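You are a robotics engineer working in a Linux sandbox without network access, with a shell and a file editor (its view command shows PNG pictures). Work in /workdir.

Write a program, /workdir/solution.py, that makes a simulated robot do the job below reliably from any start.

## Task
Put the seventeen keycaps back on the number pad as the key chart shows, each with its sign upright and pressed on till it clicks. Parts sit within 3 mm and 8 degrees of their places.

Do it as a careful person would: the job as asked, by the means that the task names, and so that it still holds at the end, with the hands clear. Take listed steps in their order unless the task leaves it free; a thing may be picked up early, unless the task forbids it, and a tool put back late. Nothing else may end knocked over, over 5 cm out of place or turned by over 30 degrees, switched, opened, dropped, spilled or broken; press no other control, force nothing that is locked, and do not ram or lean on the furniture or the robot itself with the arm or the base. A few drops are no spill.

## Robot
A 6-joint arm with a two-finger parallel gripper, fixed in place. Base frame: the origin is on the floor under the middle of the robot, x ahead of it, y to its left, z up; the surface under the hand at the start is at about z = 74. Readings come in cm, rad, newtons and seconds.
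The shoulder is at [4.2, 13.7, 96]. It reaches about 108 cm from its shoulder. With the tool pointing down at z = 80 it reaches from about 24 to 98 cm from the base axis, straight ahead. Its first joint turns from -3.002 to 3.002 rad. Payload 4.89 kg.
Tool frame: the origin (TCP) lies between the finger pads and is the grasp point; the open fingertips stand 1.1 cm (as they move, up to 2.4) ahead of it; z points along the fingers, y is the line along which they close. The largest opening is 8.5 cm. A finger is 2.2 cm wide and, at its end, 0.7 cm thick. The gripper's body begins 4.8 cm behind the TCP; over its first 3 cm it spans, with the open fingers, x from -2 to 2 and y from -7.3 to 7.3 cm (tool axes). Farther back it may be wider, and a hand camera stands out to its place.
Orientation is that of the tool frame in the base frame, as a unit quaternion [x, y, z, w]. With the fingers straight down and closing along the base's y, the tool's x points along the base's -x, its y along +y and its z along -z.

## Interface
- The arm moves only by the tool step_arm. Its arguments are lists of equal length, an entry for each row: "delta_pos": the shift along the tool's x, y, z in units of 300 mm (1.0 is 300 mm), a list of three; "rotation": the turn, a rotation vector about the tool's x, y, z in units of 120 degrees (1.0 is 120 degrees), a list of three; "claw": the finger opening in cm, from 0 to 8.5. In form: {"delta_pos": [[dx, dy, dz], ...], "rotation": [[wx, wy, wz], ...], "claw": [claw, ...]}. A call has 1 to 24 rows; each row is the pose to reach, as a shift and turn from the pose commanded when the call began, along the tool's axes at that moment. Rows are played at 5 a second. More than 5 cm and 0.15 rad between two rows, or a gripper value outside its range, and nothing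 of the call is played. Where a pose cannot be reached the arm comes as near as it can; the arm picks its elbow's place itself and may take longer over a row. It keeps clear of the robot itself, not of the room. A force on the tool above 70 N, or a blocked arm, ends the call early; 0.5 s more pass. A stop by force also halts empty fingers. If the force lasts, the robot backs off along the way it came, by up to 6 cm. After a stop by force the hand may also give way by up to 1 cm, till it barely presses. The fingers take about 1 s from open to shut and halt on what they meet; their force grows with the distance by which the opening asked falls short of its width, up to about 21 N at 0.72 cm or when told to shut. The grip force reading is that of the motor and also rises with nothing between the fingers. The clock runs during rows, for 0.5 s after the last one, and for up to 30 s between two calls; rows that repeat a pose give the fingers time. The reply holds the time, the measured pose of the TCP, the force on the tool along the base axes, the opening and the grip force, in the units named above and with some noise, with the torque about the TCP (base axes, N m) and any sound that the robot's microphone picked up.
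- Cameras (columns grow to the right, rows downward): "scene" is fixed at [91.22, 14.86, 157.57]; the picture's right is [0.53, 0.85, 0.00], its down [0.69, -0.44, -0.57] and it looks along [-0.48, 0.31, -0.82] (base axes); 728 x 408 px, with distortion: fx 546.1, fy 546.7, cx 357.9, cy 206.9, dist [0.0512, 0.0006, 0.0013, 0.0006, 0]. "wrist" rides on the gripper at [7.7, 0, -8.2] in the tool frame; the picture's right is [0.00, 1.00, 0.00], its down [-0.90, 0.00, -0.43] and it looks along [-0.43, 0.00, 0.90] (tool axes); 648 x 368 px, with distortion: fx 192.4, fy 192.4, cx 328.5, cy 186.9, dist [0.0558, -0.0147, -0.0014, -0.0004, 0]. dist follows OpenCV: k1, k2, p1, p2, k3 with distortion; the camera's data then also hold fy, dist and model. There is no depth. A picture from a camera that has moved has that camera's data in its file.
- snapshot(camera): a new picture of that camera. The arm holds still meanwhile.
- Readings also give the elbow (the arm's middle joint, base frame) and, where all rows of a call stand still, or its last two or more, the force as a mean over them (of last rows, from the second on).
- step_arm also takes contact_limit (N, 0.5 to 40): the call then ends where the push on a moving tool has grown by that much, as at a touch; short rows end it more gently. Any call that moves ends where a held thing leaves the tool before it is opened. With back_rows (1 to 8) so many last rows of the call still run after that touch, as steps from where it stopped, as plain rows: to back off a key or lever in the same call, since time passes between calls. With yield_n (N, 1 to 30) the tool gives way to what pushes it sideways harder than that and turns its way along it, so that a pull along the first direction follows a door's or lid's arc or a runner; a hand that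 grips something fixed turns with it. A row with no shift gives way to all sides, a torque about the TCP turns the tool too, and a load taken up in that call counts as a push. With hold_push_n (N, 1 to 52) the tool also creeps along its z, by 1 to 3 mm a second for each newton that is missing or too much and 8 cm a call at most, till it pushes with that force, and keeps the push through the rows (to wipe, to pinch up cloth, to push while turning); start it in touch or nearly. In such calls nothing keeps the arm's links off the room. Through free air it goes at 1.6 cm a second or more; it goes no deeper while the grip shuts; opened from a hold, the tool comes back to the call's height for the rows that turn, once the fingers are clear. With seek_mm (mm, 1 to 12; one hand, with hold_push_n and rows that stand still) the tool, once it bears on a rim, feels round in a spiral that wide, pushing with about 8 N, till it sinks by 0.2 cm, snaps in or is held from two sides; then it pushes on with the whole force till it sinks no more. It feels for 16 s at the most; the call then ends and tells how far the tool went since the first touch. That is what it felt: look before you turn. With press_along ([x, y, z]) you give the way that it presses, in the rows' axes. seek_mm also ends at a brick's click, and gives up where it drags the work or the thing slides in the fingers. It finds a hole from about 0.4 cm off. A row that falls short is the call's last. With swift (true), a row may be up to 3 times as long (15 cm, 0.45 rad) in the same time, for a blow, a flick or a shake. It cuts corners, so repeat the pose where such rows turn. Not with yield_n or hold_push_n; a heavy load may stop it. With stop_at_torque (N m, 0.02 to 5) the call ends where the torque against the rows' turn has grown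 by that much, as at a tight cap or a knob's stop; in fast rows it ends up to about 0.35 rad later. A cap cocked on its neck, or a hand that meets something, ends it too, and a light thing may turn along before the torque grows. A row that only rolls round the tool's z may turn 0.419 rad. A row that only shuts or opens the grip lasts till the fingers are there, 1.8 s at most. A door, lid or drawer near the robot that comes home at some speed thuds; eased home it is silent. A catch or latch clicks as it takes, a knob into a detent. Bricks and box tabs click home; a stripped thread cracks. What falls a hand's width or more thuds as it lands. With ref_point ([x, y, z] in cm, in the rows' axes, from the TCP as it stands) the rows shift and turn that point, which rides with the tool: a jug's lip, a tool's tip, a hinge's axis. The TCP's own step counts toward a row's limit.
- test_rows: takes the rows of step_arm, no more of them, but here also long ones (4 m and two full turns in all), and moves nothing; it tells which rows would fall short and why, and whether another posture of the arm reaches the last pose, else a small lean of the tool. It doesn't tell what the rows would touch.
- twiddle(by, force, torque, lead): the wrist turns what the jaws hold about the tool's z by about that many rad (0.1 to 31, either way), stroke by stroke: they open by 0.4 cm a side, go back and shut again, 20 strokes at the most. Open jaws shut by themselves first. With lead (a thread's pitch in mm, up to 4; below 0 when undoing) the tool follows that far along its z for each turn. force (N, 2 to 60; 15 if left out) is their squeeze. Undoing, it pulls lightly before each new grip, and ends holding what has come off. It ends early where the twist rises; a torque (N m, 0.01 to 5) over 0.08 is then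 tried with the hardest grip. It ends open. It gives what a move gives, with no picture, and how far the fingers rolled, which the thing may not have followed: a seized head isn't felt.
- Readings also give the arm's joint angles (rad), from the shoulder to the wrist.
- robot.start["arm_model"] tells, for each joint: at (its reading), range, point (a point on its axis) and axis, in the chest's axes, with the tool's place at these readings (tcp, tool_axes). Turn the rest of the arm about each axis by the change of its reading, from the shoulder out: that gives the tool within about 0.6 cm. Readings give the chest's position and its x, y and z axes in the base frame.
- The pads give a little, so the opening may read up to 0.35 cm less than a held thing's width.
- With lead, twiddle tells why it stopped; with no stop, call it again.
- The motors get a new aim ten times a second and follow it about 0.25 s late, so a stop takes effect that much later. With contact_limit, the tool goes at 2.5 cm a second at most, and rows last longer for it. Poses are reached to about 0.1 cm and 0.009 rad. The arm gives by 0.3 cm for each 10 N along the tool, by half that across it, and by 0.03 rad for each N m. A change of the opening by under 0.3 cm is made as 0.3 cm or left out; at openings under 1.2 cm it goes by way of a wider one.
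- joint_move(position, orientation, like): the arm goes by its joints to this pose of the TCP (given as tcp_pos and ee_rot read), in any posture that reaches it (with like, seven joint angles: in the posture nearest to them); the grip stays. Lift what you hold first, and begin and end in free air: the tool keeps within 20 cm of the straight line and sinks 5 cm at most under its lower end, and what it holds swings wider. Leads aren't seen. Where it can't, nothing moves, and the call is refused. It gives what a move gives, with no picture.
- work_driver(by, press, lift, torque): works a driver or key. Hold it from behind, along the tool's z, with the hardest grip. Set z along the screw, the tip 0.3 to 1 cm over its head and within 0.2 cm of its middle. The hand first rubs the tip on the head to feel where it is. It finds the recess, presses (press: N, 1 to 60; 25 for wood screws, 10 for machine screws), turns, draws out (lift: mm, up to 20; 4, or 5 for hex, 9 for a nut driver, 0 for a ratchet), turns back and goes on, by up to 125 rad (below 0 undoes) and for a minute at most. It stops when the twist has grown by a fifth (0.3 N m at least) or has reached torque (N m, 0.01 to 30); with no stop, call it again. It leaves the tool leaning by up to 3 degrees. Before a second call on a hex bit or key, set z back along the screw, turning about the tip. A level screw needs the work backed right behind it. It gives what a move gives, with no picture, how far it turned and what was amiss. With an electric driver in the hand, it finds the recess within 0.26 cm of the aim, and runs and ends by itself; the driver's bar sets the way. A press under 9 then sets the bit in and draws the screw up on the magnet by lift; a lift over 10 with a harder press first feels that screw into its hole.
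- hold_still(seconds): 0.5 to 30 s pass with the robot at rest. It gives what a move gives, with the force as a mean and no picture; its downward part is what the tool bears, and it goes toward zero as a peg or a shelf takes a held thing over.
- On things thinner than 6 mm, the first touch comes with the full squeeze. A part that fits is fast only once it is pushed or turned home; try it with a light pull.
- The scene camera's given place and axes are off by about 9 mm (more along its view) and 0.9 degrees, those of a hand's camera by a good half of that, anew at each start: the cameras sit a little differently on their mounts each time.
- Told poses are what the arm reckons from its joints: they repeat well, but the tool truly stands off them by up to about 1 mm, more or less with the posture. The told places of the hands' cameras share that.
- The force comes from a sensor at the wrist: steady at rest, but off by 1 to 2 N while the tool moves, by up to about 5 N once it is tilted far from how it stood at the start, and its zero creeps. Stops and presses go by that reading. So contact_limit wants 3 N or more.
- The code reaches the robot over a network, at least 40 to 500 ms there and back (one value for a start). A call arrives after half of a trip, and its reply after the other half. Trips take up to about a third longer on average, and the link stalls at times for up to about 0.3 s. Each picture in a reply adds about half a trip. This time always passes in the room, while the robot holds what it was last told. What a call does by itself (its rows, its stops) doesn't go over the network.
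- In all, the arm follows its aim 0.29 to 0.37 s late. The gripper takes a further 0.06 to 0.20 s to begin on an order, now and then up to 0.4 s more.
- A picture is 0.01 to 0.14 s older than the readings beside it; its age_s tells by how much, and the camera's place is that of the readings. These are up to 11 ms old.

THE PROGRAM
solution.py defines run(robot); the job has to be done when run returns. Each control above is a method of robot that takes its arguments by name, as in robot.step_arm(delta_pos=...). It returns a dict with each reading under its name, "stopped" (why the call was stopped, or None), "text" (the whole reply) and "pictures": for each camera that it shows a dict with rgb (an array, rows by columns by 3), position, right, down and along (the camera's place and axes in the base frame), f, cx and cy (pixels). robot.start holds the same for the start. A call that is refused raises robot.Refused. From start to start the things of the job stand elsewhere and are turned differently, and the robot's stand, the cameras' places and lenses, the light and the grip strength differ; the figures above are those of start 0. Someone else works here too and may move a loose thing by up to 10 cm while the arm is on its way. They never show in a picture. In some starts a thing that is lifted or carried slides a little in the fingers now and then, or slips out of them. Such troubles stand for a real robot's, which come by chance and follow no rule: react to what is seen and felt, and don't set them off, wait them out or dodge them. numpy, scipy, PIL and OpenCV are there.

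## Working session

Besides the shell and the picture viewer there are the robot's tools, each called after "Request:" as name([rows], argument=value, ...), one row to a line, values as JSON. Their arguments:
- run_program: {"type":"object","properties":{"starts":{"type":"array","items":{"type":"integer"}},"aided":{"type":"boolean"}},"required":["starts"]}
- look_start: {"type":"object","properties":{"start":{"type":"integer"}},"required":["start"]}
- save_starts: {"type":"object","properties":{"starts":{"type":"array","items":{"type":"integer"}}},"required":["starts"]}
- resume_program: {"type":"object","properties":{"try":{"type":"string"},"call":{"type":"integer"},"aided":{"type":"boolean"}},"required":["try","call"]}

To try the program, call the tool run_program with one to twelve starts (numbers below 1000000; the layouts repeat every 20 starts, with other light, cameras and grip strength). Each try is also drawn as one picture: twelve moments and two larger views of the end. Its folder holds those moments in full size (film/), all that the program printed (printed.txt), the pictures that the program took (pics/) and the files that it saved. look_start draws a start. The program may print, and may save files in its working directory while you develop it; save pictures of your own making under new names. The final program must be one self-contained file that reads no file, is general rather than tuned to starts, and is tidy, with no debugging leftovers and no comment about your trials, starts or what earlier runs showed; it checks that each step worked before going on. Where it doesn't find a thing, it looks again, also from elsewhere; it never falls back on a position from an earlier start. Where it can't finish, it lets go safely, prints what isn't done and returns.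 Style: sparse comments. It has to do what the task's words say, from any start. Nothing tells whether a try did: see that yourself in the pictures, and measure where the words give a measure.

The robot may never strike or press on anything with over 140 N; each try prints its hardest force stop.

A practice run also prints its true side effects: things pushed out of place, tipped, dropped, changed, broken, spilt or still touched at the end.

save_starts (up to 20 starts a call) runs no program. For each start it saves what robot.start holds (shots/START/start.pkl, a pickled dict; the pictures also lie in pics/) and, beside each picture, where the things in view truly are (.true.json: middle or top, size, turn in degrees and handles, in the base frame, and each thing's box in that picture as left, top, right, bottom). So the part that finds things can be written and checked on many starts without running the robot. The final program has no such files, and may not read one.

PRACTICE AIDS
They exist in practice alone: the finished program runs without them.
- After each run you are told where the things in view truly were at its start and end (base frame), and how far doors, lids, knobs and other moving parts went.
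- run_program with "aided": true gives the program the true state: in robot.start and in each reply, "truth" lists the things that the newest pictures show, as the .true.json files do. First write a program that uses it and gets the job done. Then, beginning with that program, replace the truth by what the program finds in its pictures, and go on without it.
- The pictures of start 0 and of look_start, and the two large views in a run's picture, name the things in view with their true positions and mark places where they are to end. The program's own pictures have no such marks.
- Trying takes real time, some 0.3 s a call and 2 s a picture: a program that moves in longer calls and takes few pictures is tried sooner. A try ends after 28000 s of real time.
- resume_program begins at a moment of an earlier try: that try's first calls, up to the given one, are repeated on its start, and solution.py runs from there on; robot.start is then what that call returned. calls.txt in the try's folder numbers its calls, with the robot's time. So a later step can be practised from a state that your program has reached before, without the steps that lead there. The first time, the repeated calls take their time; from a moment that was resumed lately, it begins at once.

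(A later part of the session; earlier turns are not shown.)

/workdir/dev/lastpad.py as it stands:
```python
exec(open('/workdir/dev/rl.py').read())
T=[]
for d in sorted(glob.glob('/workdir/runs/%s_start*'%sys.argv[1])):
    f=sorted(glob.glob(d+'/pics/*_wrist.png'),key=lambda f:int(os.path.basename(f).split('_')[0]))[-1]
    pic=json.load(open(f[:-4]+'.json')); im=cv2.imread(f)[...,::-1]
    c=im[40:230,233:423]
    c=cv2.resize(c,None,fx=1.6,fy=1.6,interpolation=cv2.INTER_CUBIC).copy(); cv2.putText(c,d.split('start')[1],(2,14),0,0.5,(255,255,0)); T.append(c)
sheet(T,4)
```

Request:
run_program(starts=[605,607,608,612,613,615,616,618,621,623,629,630])

```text
start 605: the program ran to its end; ended at 1047 s after 578 calls; force stops 0; side effects: none; picture: runs/029_start605/film.png
truly, at the start (base frame, cm): lock keycap middle [40.8, 48.1, 75.1], turned -131.0 degrees; slash keycap middle [26.6, 46.8, 74.6], turned 57.0 degrees; star keycap middle [78.6, 42.3, 74.6], turned 128.0 degrees; minus keycap middle [32.2, 49.4, 75.1], turned -176.0 degrees; seven keycap middle [27.6, 38.4, 74.6], turned 81.0 degrees; eight keycap middle [60.3, 65.7, 75.0], turned -157.0 degrees; nine keycap middle [48.9, 61.1, 75.1], turned 109.0 degrees; four keycap middle [68.4, 35.2, 74.6], turned 114.0 degrees; five keycap middle [39.3, 42.5, 75.1], turned -78.0 degrees; six keycap middle [64.2, 48.7, 75.1], turned 123.0 degrees; one keycap middle [50.7, 40.4, 74.9], turned -160.0 degrees; two keycap middle [63.4, 44.5, 75.1], turned -136.0 degrees; three keycap middle [44.3, 42.3, 75.1], turned 90.0 degrees; plus keycap middle [44.0, 61.1, 75.1], turned -120.0 degrees; enter keycap middle [58.4, 52.3, 75.1], turned 26.0 degrees; zero keycap middle [55.3, 60.7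, 75.1], turned 12.0 degrees
truly, at the end (base frame, cm): lock keycap middle [47.2, 54.6, 77.2], turned 0.0 degrees; slash keycap middle [49.1, 54.6, 77.2], turned 0.0 degrees; star keycap middle [51.0, 54.6, 77.2], turned 0.0 degrees; minus keycap middle [52.9, 54.6, 77.2], turned 0.0 degrees; seven keycap middle [47.2, 52.7, 77.2], turned 0.0 degrees; eight keycap middle [49.1, 52.7, 77.2], turned -1.0 degrees; nine keycap middle [51.0, 52.7, 77.2], turned 0.0 degrees; four keycap middle [47.2, 50.8, 77.2], turned 0.0 degrees; five keycap middle [49.1, 50.8, 77.2], turned 0.0 degrees; six keycap middle [51.0, 50.8, 77.2], turned -1.0 degrees; one keycap middle [47.2, 48.9, 77.2], turned 0.0 degrees; two keycap middle [49.1, 48.9, 77.2], turned 2.0 degrees; three keycap middle [51.0, 48.9, 77.2], turned 0.0 degrees; plus keycap middle [52.9, 51.8, 77.2], turned -1.0 degrees; enter keycap middle [52.9, 48.0, 77.2], turned 0.0 degrees; zero keycap middle [48.1, 47.0, 77.2], turned 0.0 degrees
The 4 keycap slipped from the fingers; looking for it.
The 4 keycap slipped from the fingers; looking for it.
All seventeen keycaps are on the pad and pressed home.

start 607: the program ran to its end; ended at 1087 s after 568 calls; force stops 0; side effects: none; picture: runs/029_start607/film.png
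truly, at the start (base frame, cm): lock keycap middle [31.0, 47.3, 75.1], turned 110.0 degrees; slash keycap middle [13.3, 48.6, 74.6], turned -47.0 degrees; star keycap middle [65.2, 48.5, 75.1], turned -34.0 degrees; minus keycap middle [41.4, 39.8, 74.6], turned 135.0 degrees; seven keycap middle [25.8, 50.0, 75.1], turned -6.0 degrees; eight keycap middle [60.1, 61.9, 75.1], turned -37.0 degrees; nine keycap middle [52.6, 61.7, 75.1], turned 161.0 degrees; four keycap middle [66.2, 35.7, 74.6], turned 98.0 degrees; five keycap middle [31.6, 40.4, 74.9], turned 148.0 degrees; six keycap middle [52.3, 50.0, 75.1], turned -11.0 degrees; one keycap middle [56.9, 40.3, 74.9], turned 138.0 degrees; two keycap middle [36.3, 40.6, 74.9], turned 110.0 degrees; three keycap middle [53.0, 44.8, 75.1], turned -111.0 degrees; plus keycap middle [25.5, 64.2, 75.1], turned -15.0 degrees; enter keycap middle [48.3, 61.0, 75.1], turned -45.0 degrees; zero keycap middle [34.4, 64.9, 75.1], turned 152.0 degrees
truly, at the end (base frame, cm): lock keycap middle [42.2, 54.6, 77.2], turned -1.0 degrees; slash keycap middle [44.1, 54.6, 77.2], turned 1.0 degrees; star keycap middle [46.0, 54.6, 77.2], turned 0.0 degrees; minus keycap middle [47.9, 54.6, 77.2], turned -2.0 degrees; seven keycap middle [42.2, 52.7, 77.2], turned 0.0 degrees; eight keycap middle [44.1, 52.7, 77.2], turned 0.0 degrees; nine keycap middle [46.0, 52.7, 77.2], turned 0.0 degrees; four keycap middle [42.2, 50.8, 77.2], turned 0.0 degrees; five keycap middle [44.1, 50.8, 77.2], turned 0.0 degrees; six keycap middle [46.0, 50.8, 77.2], turned 0.0 degrees; one keycap middle [42.2, 48.9, 77.2], turned 1.0 degrees; two keycap middle [44.1, 48.9, 77.2], turned 0.0 degrees; three keycap middle [46.0, 48.9, 77.2],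 turned 0.0 degrees; plus keycap middle [47.9, 51.8, 77.2], turned -1.0 degrees; enter keycap middle [47.9, 47.9, 77.2], turned 0.0 degrees; zero keycap middle [43.1, 47.0, 77.2], turned 0.0 degrees
All seventeen keycaps are on the pad and pressed home.

start 608: the program ran to its end; ended at 974 s after 492 calls; force stops 0; side effects: none; picture: runs/029_start608/film.png
truly, at the start (base frame, cm): lock keycap middle [31.5, 44.8, 74.6], turned -86.0 degrees; slash keycap middle [17.9, 42.4, 74.6], turned 17.0 degrees; star keycap middle [65.7, 41.9, 74.6], turned 146.0 degrees; minus keycap middle [53.5, 44.9, 74.6], turned 105.0 degrees; seven keycap middle [24.6, 46.0, 75.0], turned -16.0 degrees; eight keycap middle [52.2, 62.7, 75.1], turned -153.0 degrees; nine keycap middle [40.2, 66.1, 75.1], turned 60.0 degrees; four keycap middle [74.4, 58.4, 74.6], turned -15.0 degrees; five keycap middle [28.2, 49.6, 75.1], turned 75.0 degrees; six keycap middle [68.2, 62.2, 74.6], turned 169.0 degrees; one keycap middle [54.3, 53.2, 75.1], turned -33.0 degrees; two keycap middle [43.0, 47.1, 75.1], turned -29.0 degrees; three keycap middle [36.6, 55.0, 75.1], turned 27.0 degrees; plus keycap middle [25.1, 61.6, 75.1], turned -13.0 degrees; enter keycap middle [31.4, 56.7, 75.1], turned -56.0 degrees; zero keycap middle [30.8, 68.0, 75.1], turned -100.0 degrees
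truly, at the end (base frame, cm): lock keycap middle [42.2, 59.6, 77.2], turned 0.0 degrees; slash keycap middle [44.1, 59.6, 77.2], turned -1.0 degrees; star keycap middle [46.0, 59.6, 77.2], turned 0.0 degrees; minus keycap middle [47.9, 59.6, 77.2], turned -4.0 degrees; seven keycap middle [42.2, 57.7, 77.2], turned 1.0 degrees; eight keycap middle [44.1, 57.7, 77.2], turned 1.0 degrees; nine keycap middle [46.0, 57.7, 77.2], turned 0.0 degrees; four keycap middle [42.2, 55.8, 77.2], turned -1.0 degrees; five keycap middle [44.1, 55.8, 77.2], turned 0.0 degrees; six keycap middle [46.0, 55.8, 77.2], turned 0.0 degrees; one keycap middle [42.2, 53.9, 77.2], turned 0.0 degrees; two keycap middle [44.1, 53.9, 77.2], turned 1.0 degrees; three keycap middle [46.0, 53.9, 77.2], turned -2.0 degrees; plus keycap middle [47.9, 56.7, 77.2], turned 0.0 degrees; enter keycap middle [47.9, 52.9, 77.2], turned 1.0 degrees; zero keycap middle [43.1, 52.0, 77.2], turned 0.0 degrees
All seventeen keycaps are on the pad and pressed home.

start 612: the program ran to its end; ended at 1642 s after 715 calls; force stops 0; side effects: none; picture: runs/029_start612/film.png
truly, at the start (base frame, cm): lock keycap middle [2.9, 65.8, 74.9], turned -101.0 degrees; slash keycap middle [-8.4, 68.7, 74.6], turned 118.0 degrees; star keycap middle [45.1, 71.6, 74.6], turned 26.0 degrees; minus keycap middle [32.4, 75.2, 75.1], turned 104.0 degrees; seven keycap middle [-6.7, 58.4, 74.6], turned 113.0 degrees; eight keycap middle [-5.6, 82.0, 75.1], turned 147.0 degrees; nine keycap middle [19.1, 85.9, 75.1], turned -39.0 degrees; four keycap middle [42.3, 75.8, 74.6], turned -160.0 degrees; five keycap middle [23.4, 71.0, 75.1], turned -78.0 degrees; six keycap middle [37.9,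 81.4, 74.8], turned -174.0 degrees; one keycap middle [18.7, 65.1, 74.8], turned 34.0 degrees; two keycap middle [2.7, 75.1, 75.1], turned -116.0 degrees; three keycap middle [27.7, 73.1, 75.1], turned -92.0 degrees; plus keycap middle [-2.5, 89.4, 75.1], turned 81.0 degrees; enter keycap middle [29.8, 88.9, 75.1], turned -148.0 degrees; zero keycap middle [4.3, 85.8, 75.1], turned -136.0 degrees
truly, at the end (base frame, cm): lock keycap middle [12.2, 79.6, 77.2], turned -1.0 degrees; slash keycap middle [14.1, 79.6, 77.2], turned 1.0 degrees; star keycap middle [16.0, 79.6, 77.2], turned 0.0 degrees; minus keycap middle [17.9, 79.6, 77.2], turned 0.0 degrees; seven keycap middle [12.2, 77.7, 77.2], turned 0.0 degrees; eight keycap middle [14.1, 77.7, 77.2], turned 1.0 degrees; nine keycap middle [16.0, 77.7, 77.2], turned -1.0 degrees; four keycap middle [12.2, 75.8, 77.2], turned 0.0 degrees; five keycap middle [14.1, 75.8, 77.2], turned 0.0 degrees; six keycap middle [16.0, 75.8, 77.2], turned 1.0 degrees; one keycap middle [12.2, 73.9, 77.2], turned 0.0 degrees; two keycap middle [14.1, 73.9, 77.2], turned -2.0 degrees; three keycap middle [16.0, 73.9, 77.2], turned 0.0 degrees; plus keycap middle [17.9, 76.8, 77.2], turned 1.0 degrees; enter keycap middle [17.9, 73.0, 77.2], turned 1.0 degrees; zero keycap middle [13.1, 72.0, 77.2], turned -1.0 degrees
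The 5 keycap slipped from the fingers; looking for it.
The 0 keycap slipped from the fingers; looking for it.
The Num Lock keycap slipped from the fingers; looking for it.
The / keycap slipped from the fingers; looking for it.
All seventeen keycaps are on the pad and pressed home.

start 613: the program ran to its end; ended at 1170 s after 577 calls; force stops 0; side effects: none; picture: runs/029_start613/film.png
truly, at the start (base frame, cm): lock keycap middle [51.0, 54.7, 75.1], turned -104.0 degrees; slash keycap middle [30.3, 42.7, 74.6], turned -61.0 degrees; star keycap middle [87.1, 59.9, 74.6], turned 0.0 degrees; minus keycap middle [63.9, 40.9, 74.6], turned 16.0 degrees; seven keycap middle [39.3, 45.0, 74.6], turned -174.0 degrees; eight keycap middle [48.6, 69.8, 75.1], turned -85.0 degrees; nine keycap middle [59.7, 66.3, 75.1], turned 92.0 degrees; four keycap middle [83.4, 48.4, 74.6], turned 34.0 degrees; five keycap middle [46.1, 44.9, 74.6], turned -115.0 degrees; six keycap middle [78.1, 46.8, 75.1], turned -27.0 degrees; one keycap middle [51.4, 50.2, 75.1], turned -42.0 degrees; two keycap middle [56.7, 46.7, 75.1], turned -48.0 degrees; three keycap middle [51.7, 45.4, 74.9], turned 141.0 degrees; plus keycap middle [47.0, 65.3, 75.1], turned -95.0 degrees; enter keycap middle [72.3, 61.4, 75.1], turned -145.0 degrees; zero keycap middle [78.8, 61.9, 75.1], turned 25.0 degrees
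truly, at the end (base frame, cm): lock keycap middle [57.2, 59.6, 77.2], turned 0.0 degrees; slash keycap middle [59.1, 59.6, 77.2], turned 0.0 degrees; star keycap middle [61.0, 59.6, 77.2], turned 1.0 degrees; minus keycap middle [62.9, 59.6, 77.2], turned 4.0 degrees; seven keycap middle [57.2, 57.7, 77.2], turned 0.0 degrees; eight keycap middle [59.1, 57.7, 77.2], turned 0.0 degrees; nine keycap middle [61.0, 57.7, 77.2], turned 0.0 degrees; four keycap middle [57.2, 55.8, 77.2], turned 0.0 degrees; five keycap middle [59.1, 55.8, 77.2], turned 3.0 degrees; six keycap middle [61.0, 55.8, 77.2], turned 0.0 degrees; one keycap middle [57.2, 53.9, 77.2], turned 0.0 degrees; two keycap middle [59.1, 53.9, 77.2], turned 0.0 degrees; three keycap middle [61.0, 53.9, 77.2], turned -1.0 degrees; plus keycap middle [62.9, 56.7, 77.2], turned -1.0 degrees; enter keycap middle [62.9, 52.9, 77.2], turned 0.0 degrees; zero keycap middle [58.1, 52.0, 77.2], turned 0.0 degrees
All seventeen keycaps are on the pad and pressed home.

start 615: the program ran to its end; ended at 1157 s after 590 calls; force stops 0; side effects: none; picture: runs/029_start615/film.png
truly, at the start (base frame, cm): lock keycap middle [70.0, -5.8, 75.1], turned -93.0 degrees; slash keycap middle [67.4, 9.8, 74.6], turned 119.0 degrees; star keycap middle [75.0, -43.4, 74.6], turned -20.0 degrees; minus keycap middle [70.3, -35.7, 75.1], turned -127.0 degrees; seven keycap middle [62.1, 3.4, 74.6], turned -54.0 degrees; eight keycap middle [79.8, -12.1, 75.1], turned -32.0 degrees; nine keycap middle [83.8, -6.1, 75.1], turned -58.0 degrees; four keycap middle [68.7, -46.4, 74.6], turned 104.0 degrees; five keycap middle [60.6, -9.4, 74.9], turned 57.0 degrees; six keycap middle [62.6,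 -22.6, 75.1], turned -79.0 degrees; one keycap middle [59.9, -33.5, 74.6], turned 28.0 degrees; two keycap middle [63.1, -37.4, 75.1], turned 94.0 degrees; three keycap middle [61.4, -13.7, 75.1], turned 22.0 degrees; plus keycap middle [78.5, -6.2, 75.1], turned -81.0 degrees; enter keycap middle [80.4, -34.5, 75.1], turned -31.0 degrees; zero keycap middle [76.2, -34.3, 75.1], turned 82.0 degrees
truly, at the end (base frame, cm): lock keycap middle [74.6, -17.1, 77.2], turned -90.0 degrees; slash keycap middle [74.6, -19.0, 77.2], turned -90.0 degrees; star keycap middle [74.6, -20.9, 77.2], turned -89.0 degrees; minus keycap middle [74.6, -22.8, 77.2], turned -90.0 degrees; seven keycap middle [72.7, -17.1, 77.2], turned -90.0 degrees; eight keycap middle [72.7, -19.0, 77.2], turned -90.0 degrees; nine keycap middle [72.7, -20.9, 77.2], turned -91.0 degrees; four keycap middle [70.8, -17.1, 77.2], turned -90.0 degrees; five keycap middle [70.8, -19.0, 77.2], turned -90.0 degrees; six keycap middle [70.8, -20.9, 77.2], turned -90.0 degrees; one keycap middle [68.9, -17.1, 77.2], turned -90.0 degrees; two keycap middle [68.9, -19.0, 77.2], turned -89.0 degrees; three keycap middle [68.9, -20.9, 77.2], turned -90.0 degrees; plus keycap middle [71.8, -22.8, 77.2], turned -90.0 degrees; enter keycap middle [68.0, -22.8, 77.2], turned -89.0 degrees; zero keycap middle [67.0, -18.1, 77.2], turned -90.0 degrees
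The 4 keycap slipped from the fingers; looking for it.
The / keycap slipped from the fingers; looking for it.
All seventeen keycaps are on the pad and pressed home.

start 616: the program ran to its end; ended at 1322 s after 642 calls; force stops 0; side effects: none; picture: runs/029_start616/film.png
truly, at the start (base frame, cm): lock keycap middle [48.6, 51.4, 75.1], turned 125.0 degrees; slash keycap middle [32.0, 48.4, 74.6], turned 61.0 degrees; star keycap middle [73.8, 65.3, 74.6], turned 65.0 degrees; minus keycap middle [65.4, 52.2, 75.1], turned 35.0 degrees; seven keycap middle [19.0, 56.0, 74.6], turned -109.0 degrees; eight keycap middle [63.0, 74.6, 75.1], turned -7.0 degrees; nine keycap middle [54.3, 72.3, 75.1], turned 180.0 degrees; four keycap middle [82.2, 64.3, 74.6], turned 8.0 degrees; five keycap middle [36.5, 53.1, 75.1], turned -57.0 degrees; six keycap middle [40.8, 50.1, 74.8], turned 35.0 degrees; one keycap middle [58.6, 58.6, 75.1], turned -101.0 degrees; two keycap middle [36.1, 60.1, 75.1], turned -161.0 degrees; three keycap middle [40.8, 54.8, 75.1], turned 4.0 degrees; plus keycap middle [40.1, 65.9, 75.1], turned -4.0 degrees; enter keycap middle [50.2, 71.1, 75.1], turned 100.0 degrees; zero keycap middle [36.2, 73.4, 75.1], turned 151.0 degrees
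truly, at the end (base frame, cm): lock keycap middle [47.2, 64.6, 77.2], turned -1.0 degrees; slash keycap middle [49.1, 64.6, 77.2], turned 0.0 degrees; star keycap middle [51.0, 64.6, 77.2], turned 0.0 degrees; minus keycap middle [52.9, 64.6, 77.2], turned -2.0 degrees; seven keycap middle [47.2, 62.7, 77.2], turned 0.0 degrees; eight keycap middle [49.1, 62.7, 77.2], turned 1.0 degrees; nine keycap middle [51.0, 62.7, 77.2], turned 0.0 degrees; four keycap middle [47.2, 60.8, 77.2], turned -1.0 degrees; five keycap middle [49.1, 60.8, 77.2], turned 1.0 degrees; six keycap middle [51.0, 60.8, 77.2], turned 0.0 degrees; one keycap middle [47.2, 58.9, 77.2], turned 1.0 degrees; two keycap middle [49.1, 58.9, 77.2], turned 0.0 degrees; three keycap middle [51.0, 58.9, 77.2], turned 0.0 degrees; plus keycap middle [52.9, 61.8, 77.2], turned 0.0 degrees; enter keycap middle [52.9, 58.0, 77.2], turned 0.0 degrees; zero keycap middle [48.1, 57.0, 77.2], turned 0.0 degrees
All seventeen keycaps are on the pad and pressed home.

start 618: the program ran to its end; ended at 1000 s after 512 calls; force stops 0; side effects: none; picture: runs/029_start618/film.png
truly, at the start (base frame, cm): lock keycap middle [31.7, 56.6, 74.6], turned -71.0 degrees; slash keycap middle [26.4, 46.5, 74.6], turned -23.0 degrees; star keycap middle [82.7, 47.8, 74.6], turned 44.0 degrees; minus keycap middle [42.0, 48.4, 75.1], turned -119.0 degrees; seven keycap middle [32.6, 38.4, 74.6], turned 120.0 degrees; eight keycap middle [37.6, 59.1, 75.1], turned 18.0 degrees; nine keycap middle [35.8, 67.2, 75.1], turned -148.0 degrees; four keycap middle [73.7, 58.1, 75.1], turned -179.0 degrees; five keycap middle [56.3, 46.6, 75.1], turned 116.0 degrees; six keycap middle [66.7,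 45.9, 75.0], turned -177.0 degrees; one keycap middle [69.8, 50.5, 75.1], turned 23.0 degrees; two keycap middle [51.5, 46.7, 75.1], turned 166.0 degrees; three keycap middle [46.7, 46.9, 75.1], turned -29.0 degrees; plus keycap middle [48.8, 66.7, 75.1], turned 84.0 degrees; enter keycap middle [63.5, 63.8, 75.1], turned 148.0 degrees; zero keycap middle [42.8, 68.7, 75.1], turned 17.0 degrees
truly, at the end (base frame, cm): lock keycap middle [52.2, 59.6, 77.2], turned 0.0 degrees; slash keycap middle [54.1, 59.6, 77.2], turned 0.0 degrees; star keycap middle [56.0, 59.6, 77.2], turned 0.0 degrees; minus keycap middle [57.9, 59.6, 77.2], turned 0.0 degrees; seven keycap middle [52.2, 57.7, 77.2], turned 1.0 degrees; eight keycap middle [54.1, 57.7, 77.2], turned 0.0 degrees; nine keycap middle [56.0, 57.7, 77.2], turned 0.0 degrees; four keycap middle [52.2, 55.8, 77.2], turned 0.0 degrees; five keycap middle [54.1, 55.8, 77.2], turned -1.0 degrees; six keycap middle [56.0, 55.8, 77.2], turned 0.0 degrees; one keycap middle [52.2, 53.9, 77.2], turned 0.0 degrees; two keycap middle [54.1, 53.9, 77.2], turned -1.0 degrees; three keycap middle [56.0, 53.9, 77.2], turned 1.0 degrees; plus keycap middle [57.9, 56.7, 77.2], turned 0.0 degrees; enter keycap middle [57.9, 52.9, 77.2], turned 0.0 degrees; zero keycap middle [53.1, 52.0, 77.2], turned 0.0 degrees
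All seventeen keycaps are on the pad and pressed home.

start 621: the program ran to its end; ended at 1009 s after 483 calls; force stops 0; side effects: none; picture: runs/029_start621/film.png
truly, at the start (base frame, cm): lock keycap middle [60.7, 46.4, 75.1], turned -136.0 degrees; slash keycap middle [26.4, 40.6, 74.6], turned -10.0 degrees; star keycap middle [66.7, 47.6, 75.1], turned -101.0 degrees; minus keycap middle [43.6, 47.0, 75.1], turned -101.0 degrees; seven keycap middle [23.9, 53.8, 75.1], turned 170.0 degrees; eight keycap middle [56.3, 68.2, 75.1], turned -71.0 degrees; nine keycap middle [62.2, 57.6, 75.1], turned -81.0 degrees; four keycap middle [71.1, 56.1, 74.6], turned -164.0 degrees; five keycap middle [29.3, 53.6, 75.1], turned 36.0 degrees; six keycap middle [62.3, 53.4, 75.1], turned 176.0 degrees; one keycap middle [58.6, 52.5, 75.1], turned 83.0 degrees; two keycap middle [32.1, 47.0, 75.1], turned 156.0 degrees; three keycap middle [52.4, 53.7, 75.1], turned 73.0 degrees; plus keycap middle [31.2, 67.3, 75.1], turned 125.0 degrees; enter keycap middle [62.2, 67.3, 75.1], turned -107.0 degrees; zero keycap middle [34.2, 59.8, 75.1], turned 23.0 degrees
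truly, at the end (base frame, cm): lock keycap middle [42.2, 59.6, 77.2], turned -1.0 degrees; slash keycap middle [44.1, 59.6, 77.2], turned 0.0 degrees; star keycap middle [46.0, 59.6, 77.2], turned 0.0 degrees; minus keycap middle [47.9, 59.6, 77.2], turned 1.0 degrees; seven keycap middle [42.2, 57.7, 77.2], turned 0.0 degrees; eight keycap middle [44.1, 57.7, 77.2], turned -1.0 degrees; nine keycap middle [46.0, 57.7, 77.2], turned 1.0 degrees; four keycap middle [42.2, 55.8, 77.2], turned -1.0 degrees; five keycap middle [44.1, 55.8, 77.2], turned 0.0 degrees; six keycap middle [46.0, 55.8, 77.2], turned 1.0 degrees; one keycap middle [42.2, 53.9, 77.2], turned 0.0 degrees; two keycap middle [44.1, 53.9, 77.2], turned -1.0 degrees; three keycap middle [46.0, 53.9, 77.2], turned 0.0 degrees; plus keycap middle [47.9, 56.7, 77.2], turned 3.0 degrees; enter keycap middle [47.9, 52.9, 77.2], turned -1.0 degrees; zero keycap middle [43.1, 52.0, 77.2], turned 0.0 degrees
All seventeen keycaps are on the pad and pressed home.

start 623: the program ran to its end; ended at 1407 s after 616 calls; force stops 0; side effects: none; picture: runs/029_start623/film.png
truly, at the start (base frame, cm): lock keycap middle [42.9, 50.5, 74.8], turned -88.0 degrees; slash keycap middle [29.7, 42.8, 74.6], turned -40.0 degrees; star keycap middle [74.4, 55.7, 74.6], turned 180.0 degrees; minus keycap middle [59.2, 60.0, 75.1], turned -6.0 degrees; seven keycap middle [30.0, 56.2, 75.1], turned 61.0 degrees; eight keycap middle [42.0, 69.2, 75.1], turned 137.0 degrees; nine keycap middle [62.3, 68.6, 75.1], turned -176.0 degrees; four keycap middle [75.1, 44.5, 74.6], turned -113.0 degrees; five keycap middle [35.8, 54.8, 75.1], turned -2.0 degrees; six keycap middle [56.1,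 50.9, 75.0], turned 161.0 degrees; one keycap middle [61.5, 50.6, 74.9], turned 134.0 degrees; two keycap middle [38.0, 50.8, 74.9], turned 151.0 degrees; three keycap middle [34.4, 59.4, 75.1], turned 142.0 degrees; plus keycap middle [43.2, 74.3, 75.1], turned 103.0 degrees; enter keycap middle [66.0, 64.1, 75.1], turned -129.0 degrees; zero keycap middle [64.5, 74.0, 75.1], turned -86.0 degrees
truly, at the end (base frame, cm): lock keycap middle [47.2, 64.6, 77.2], turned 1.0 degrees; slash keycap middle [49.1, 64.6, 77.2], turned 0.0 degrees; star keycap middle [51.0, 64.6, 77.2], turned -1.0 degrees; minus keycap middle [52.9, 64.6, 77.2], turned 1.0 degrees; seven keycap middle [47.2, 62.7, 77.2], turned 1.0 degrees; eight keycap middle [49.1, 62.7, 77.2], turned 0.0 degrees; nine keycap middle [51.0, 62.7, 77.2], turned -1.0 degrees; four keycap middle [47.2, 60.8, 77.2], turned 0.0 degrees; five keycap middle [49.1, 60.8, 77.2], turned 0.0 degrees; six keycap middle [51.0, 60.8, 77.2], turned 0.0 degrees; one keycap middle [47.2, 58.9, 77.2], turned -1.0 degrees; two keycap middle [49.1, 58.9, 77.2], turned -1.0 degrees; three keycap middle [51.0, 58.9, 77.2], turned 1.0 degrees; plus keycap middle [52.9, 61.8, 77.2], turned 0.0 degrees; enter keycap middle [52.9, 58.0, 77.2], turned 0.0 degrees; zero keycap middle [48.1, 57.0, 77.2], turned 1.0 degrees
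All seventeen keycaps are on the pad and pressed home.

start 629: the program ran to its end; ended at 1190 s after 568 calls; force stops 0; side effects: none; picture: runs/029_start629/film.png
truly, at the start (base frame, cm): lock keycap middle [5.1, 59.9, 74.6], turned -97.0 degrees; slash keycap middle [-3.2, 60.2, 74.6], turned -28.0 degrees; star keycap middle [48.7, 67.1, 74.6], turned -86.0 degrees; minus keycap middle [27.5, 63.7, 75.1], turned -89.0 degrees; seven keycap middle [-8.4, 70.6, 74.6], turned 103.0 degrees; eight keycap middle [14.0, 81.7, 75.1], turned -75.0 degrees; nine keycap middle [3.5, 76.2, 75.1], turned 67.0 degrees; four keycap middle [48.3, 71.8, 74.6], turned 76.0 degrees; five keycap middle [5.8, 64.8, 75.1], turned -2.0 degrees; six keycap middle [35.2, 59.9, 74.6], turned 79.0 degrees; one keycap middle [10.6, 66.0, 75.1], turned 56.0 degrees; two keycap middle [19.0, 60.9, 75.0], turned -67.0 degrees; three keycap middle [10.8, 61.4, 75.1], turned -132.0 degrees; plus keycap middle [29.7, 85.6, 75.0], turned 69.0 degrees; enter keycap middle [41.7, 82.9, 75.1], turned 71.0 degrees; zero keycap middle [23.8, 82.3, 75.1], turned 134.0 degrees
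truly, at the end (base frame, cm): lock keycap middle [17.2, 74.6, 77.2], turned 0.0 degrees; slash keycap middle [19.1, 74.6, 77.2], turned 0.0 degrees; star keycap middle [21.0, 74.6, 77.2], turned 0.0 degrees; minus keycap middle [22.9, 74.6, 77.2], turned 1.0 degrees; seven keycap middle [17.2, 72.7, 77.2], turned 0.0 degrees; eight keycap middle [19.1, 72.7, 77.2], turned 0.0 degrees; nine keycap middle [21.0, 72.7, 77.2], turned 1.0 degrees; four keycap middle [17.2, 70.8, 77.2], turned 1.0 degrees; five keycap middle [19.1, 70.8, 77.2], turned 0.0 degrees; six keycap middle [21.0, 70.8, 77.2], turned 0.0 degrees; one keycap middle [17.2, 68.9, 77.2], turned 0.0 degrees; two keycap middle [19.1, 68.9, 77.2], turned 1.0 degrees; three keycap middle [21.0, 68.9, 77.2], turned 1.0 degrees; plus keycap middle [22.9, 71.8, 77.2], turned 0.0 degrees; enter keycap middle [22.9, 68.0, 77.2], turned 0.0 degrees; zero keycap middle [18.1, 67.0, 77.2], turned 0.0 degrees
All seventeen keycaps are on the pad and pressed home.

start 630: the program ran to its end; ended at 1467 s after 601 calls; force stops 0; side effects: none; picture: runs/029_start630/film.png
truly, at the start (base frame, cm): lock keycap middle [37.4, 50.8, 74.9], turned 4.0 degrees; slash keycap middle [30.8, 44.2, 74.6], turned 78.0 degrees; star keycap middle [74.3, 48.9, 74.6], turned -157.0 degrees; minus keycap middle [66.2, 55.3, 75.1], turned 101.0 degrees; seven keycap middle [35.0, 55.4, 75.1], turned -165.0 degrees; eight keycap middle [75.5, 71.7, 75.1], turned 146.0 degrees; nine keycap middle [34.6, 71.8, 75.1], turned -87.0 degrees; four keycap middle [78.0, 60.7, 74.6], turned -4.0 degrees; five keycap middle [50.0, 50.7, 74.9], turned 6.0 degrees; six keycap middle [43.3, 49.9, 74.6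], turned -120.0 degrees; one keycap middle [55.5, 52.6, 75.1], turned -169.0 degrees; two keycap middle [45.8, 60.0, 75.1], turned 3.0 degrees; three keycap middle [46.9, 54.4, 75.1], turned -173.0 degrees; plus keycap middle [39.6, 64.4, 75.1], turned -106.0 degrees; enter keycap middle [67.5, 64.0, 75.1], turned -131.0 degrees; zero keycap middle [46.4, 70.6, 75.1], turned -45.0 degrees
truly, at the end (base frame, cm): lock keycap middle [52.2, 64.6, 77.2], turned 0.0 degrees; slash keycap middle [54.1, 64.6, 77.2], turned -1.0 degrees; star keycap middle [56.0, 64.6, 77.2], turned -1.0 degrees; minus keycap middle [57.9, 64.6, 77.2], turned -1.0 degrees; seven keycap middle [52.2, 62.7, 77.2], turned -1.0 degrees; eight keycap middle [54.1, 62.7, 77.2], turned 0.0 degrees; nine keycap middle [56.0, 62.7, 77.2], turned 0.0 degrees; four keycap middle [52.2, 60.8, 77.2], turned 0.0 degrees; five keycap middle [54.1, 60.8, 77.2], turned 4.0 degrees; six keycap middle [56.0, 60.8, 77.2], turned 0.0 degrees; one keycap middle [52.2, 58.9, 77.2], turned 0.0 degrees; two keycap middle [54.1, 58.9, 77.2], turned 0.0 degrees; three keycap middle [56.0, 58.9, 77.2], turned 0.0 degrees; plus keycap middle [57.9, 61.8, 77.2], turned 0.0 degrees; enter keycap middle [57.9, 58.0, 77.2], turned 0.0 degrees; zero keycap middle [53.1, 57.0, 77.2], turned 0.0 degrees
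All seventeen keycaps are on the pad and pressed home.
```

```bash
cd /workdir && sed -i 's/im\[40:230,233:423\]/im[10:220,223:433]/; s/fx=1.6,fy=1.6/fx=1.45,fy=1.45/' dev/lastpad.py && python3 dev/lastpad.py 029 && cmp solution.py runs/029_start630/solution.py && echo same && grep -c slipped runs/029_start*/printed.txt && grep -n '#' solution.py | cut -c1-150
```

```text
same
runs/029_start605/printed.txt:2
runs/029_start607/printed.txt:0
runs/029_start608/printed.txt:0
runs/029_start612/printed.txt:4
runs/029_start613/printed.txt:0
runs/029_start615/printed.txt:2
runs/029_start616/printed.txt:0
runs/029_start618/printed.txt:0
runs/029_start621/printed.txt:0
runs/029_start623/printed.txt:0
runs/029_start629/printed.txt:0
runs/029_start630/printed.txt:0
312:# Column and row of each key's middle on the chart, counted from its far left.
410:# The ink of the seventeen signs, in the order of KEYS: a PNG strip at 20 pixels a cm.
668:        # A sign stands off the middle of its cap, and may as well be another one upside down.
812:# Heights above the board on which the pad stands.
1029:    # Looking and moving
1091:    # Getting to know the place
1200:    # Finding the caps
1345:    # Handling the caps
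1441:        # A cap that lands on its side is to face away from the chart, where the hand has room to right it.
1518:        # Where a press has failed the cap is grasped next, and the other way round.
```

View /workdir/v/a.png

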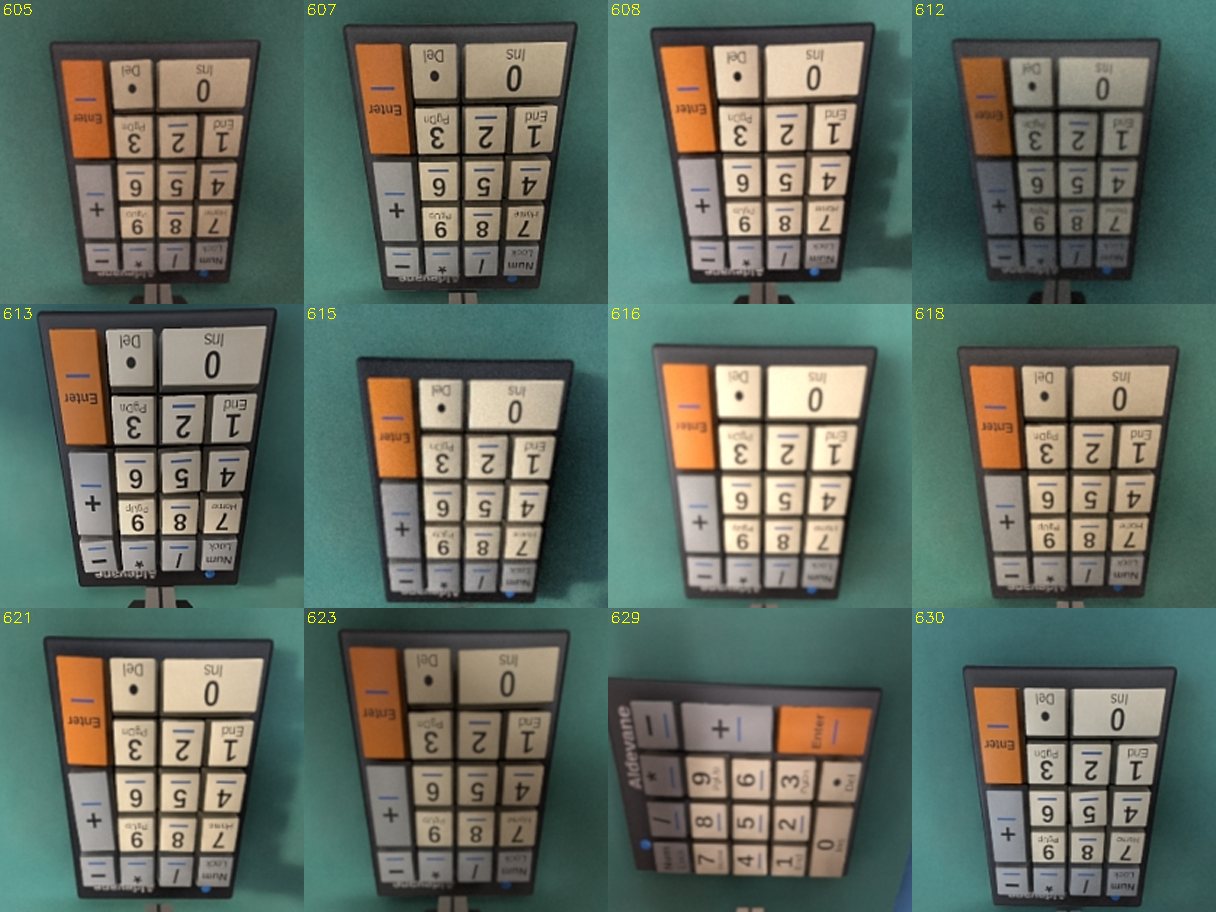

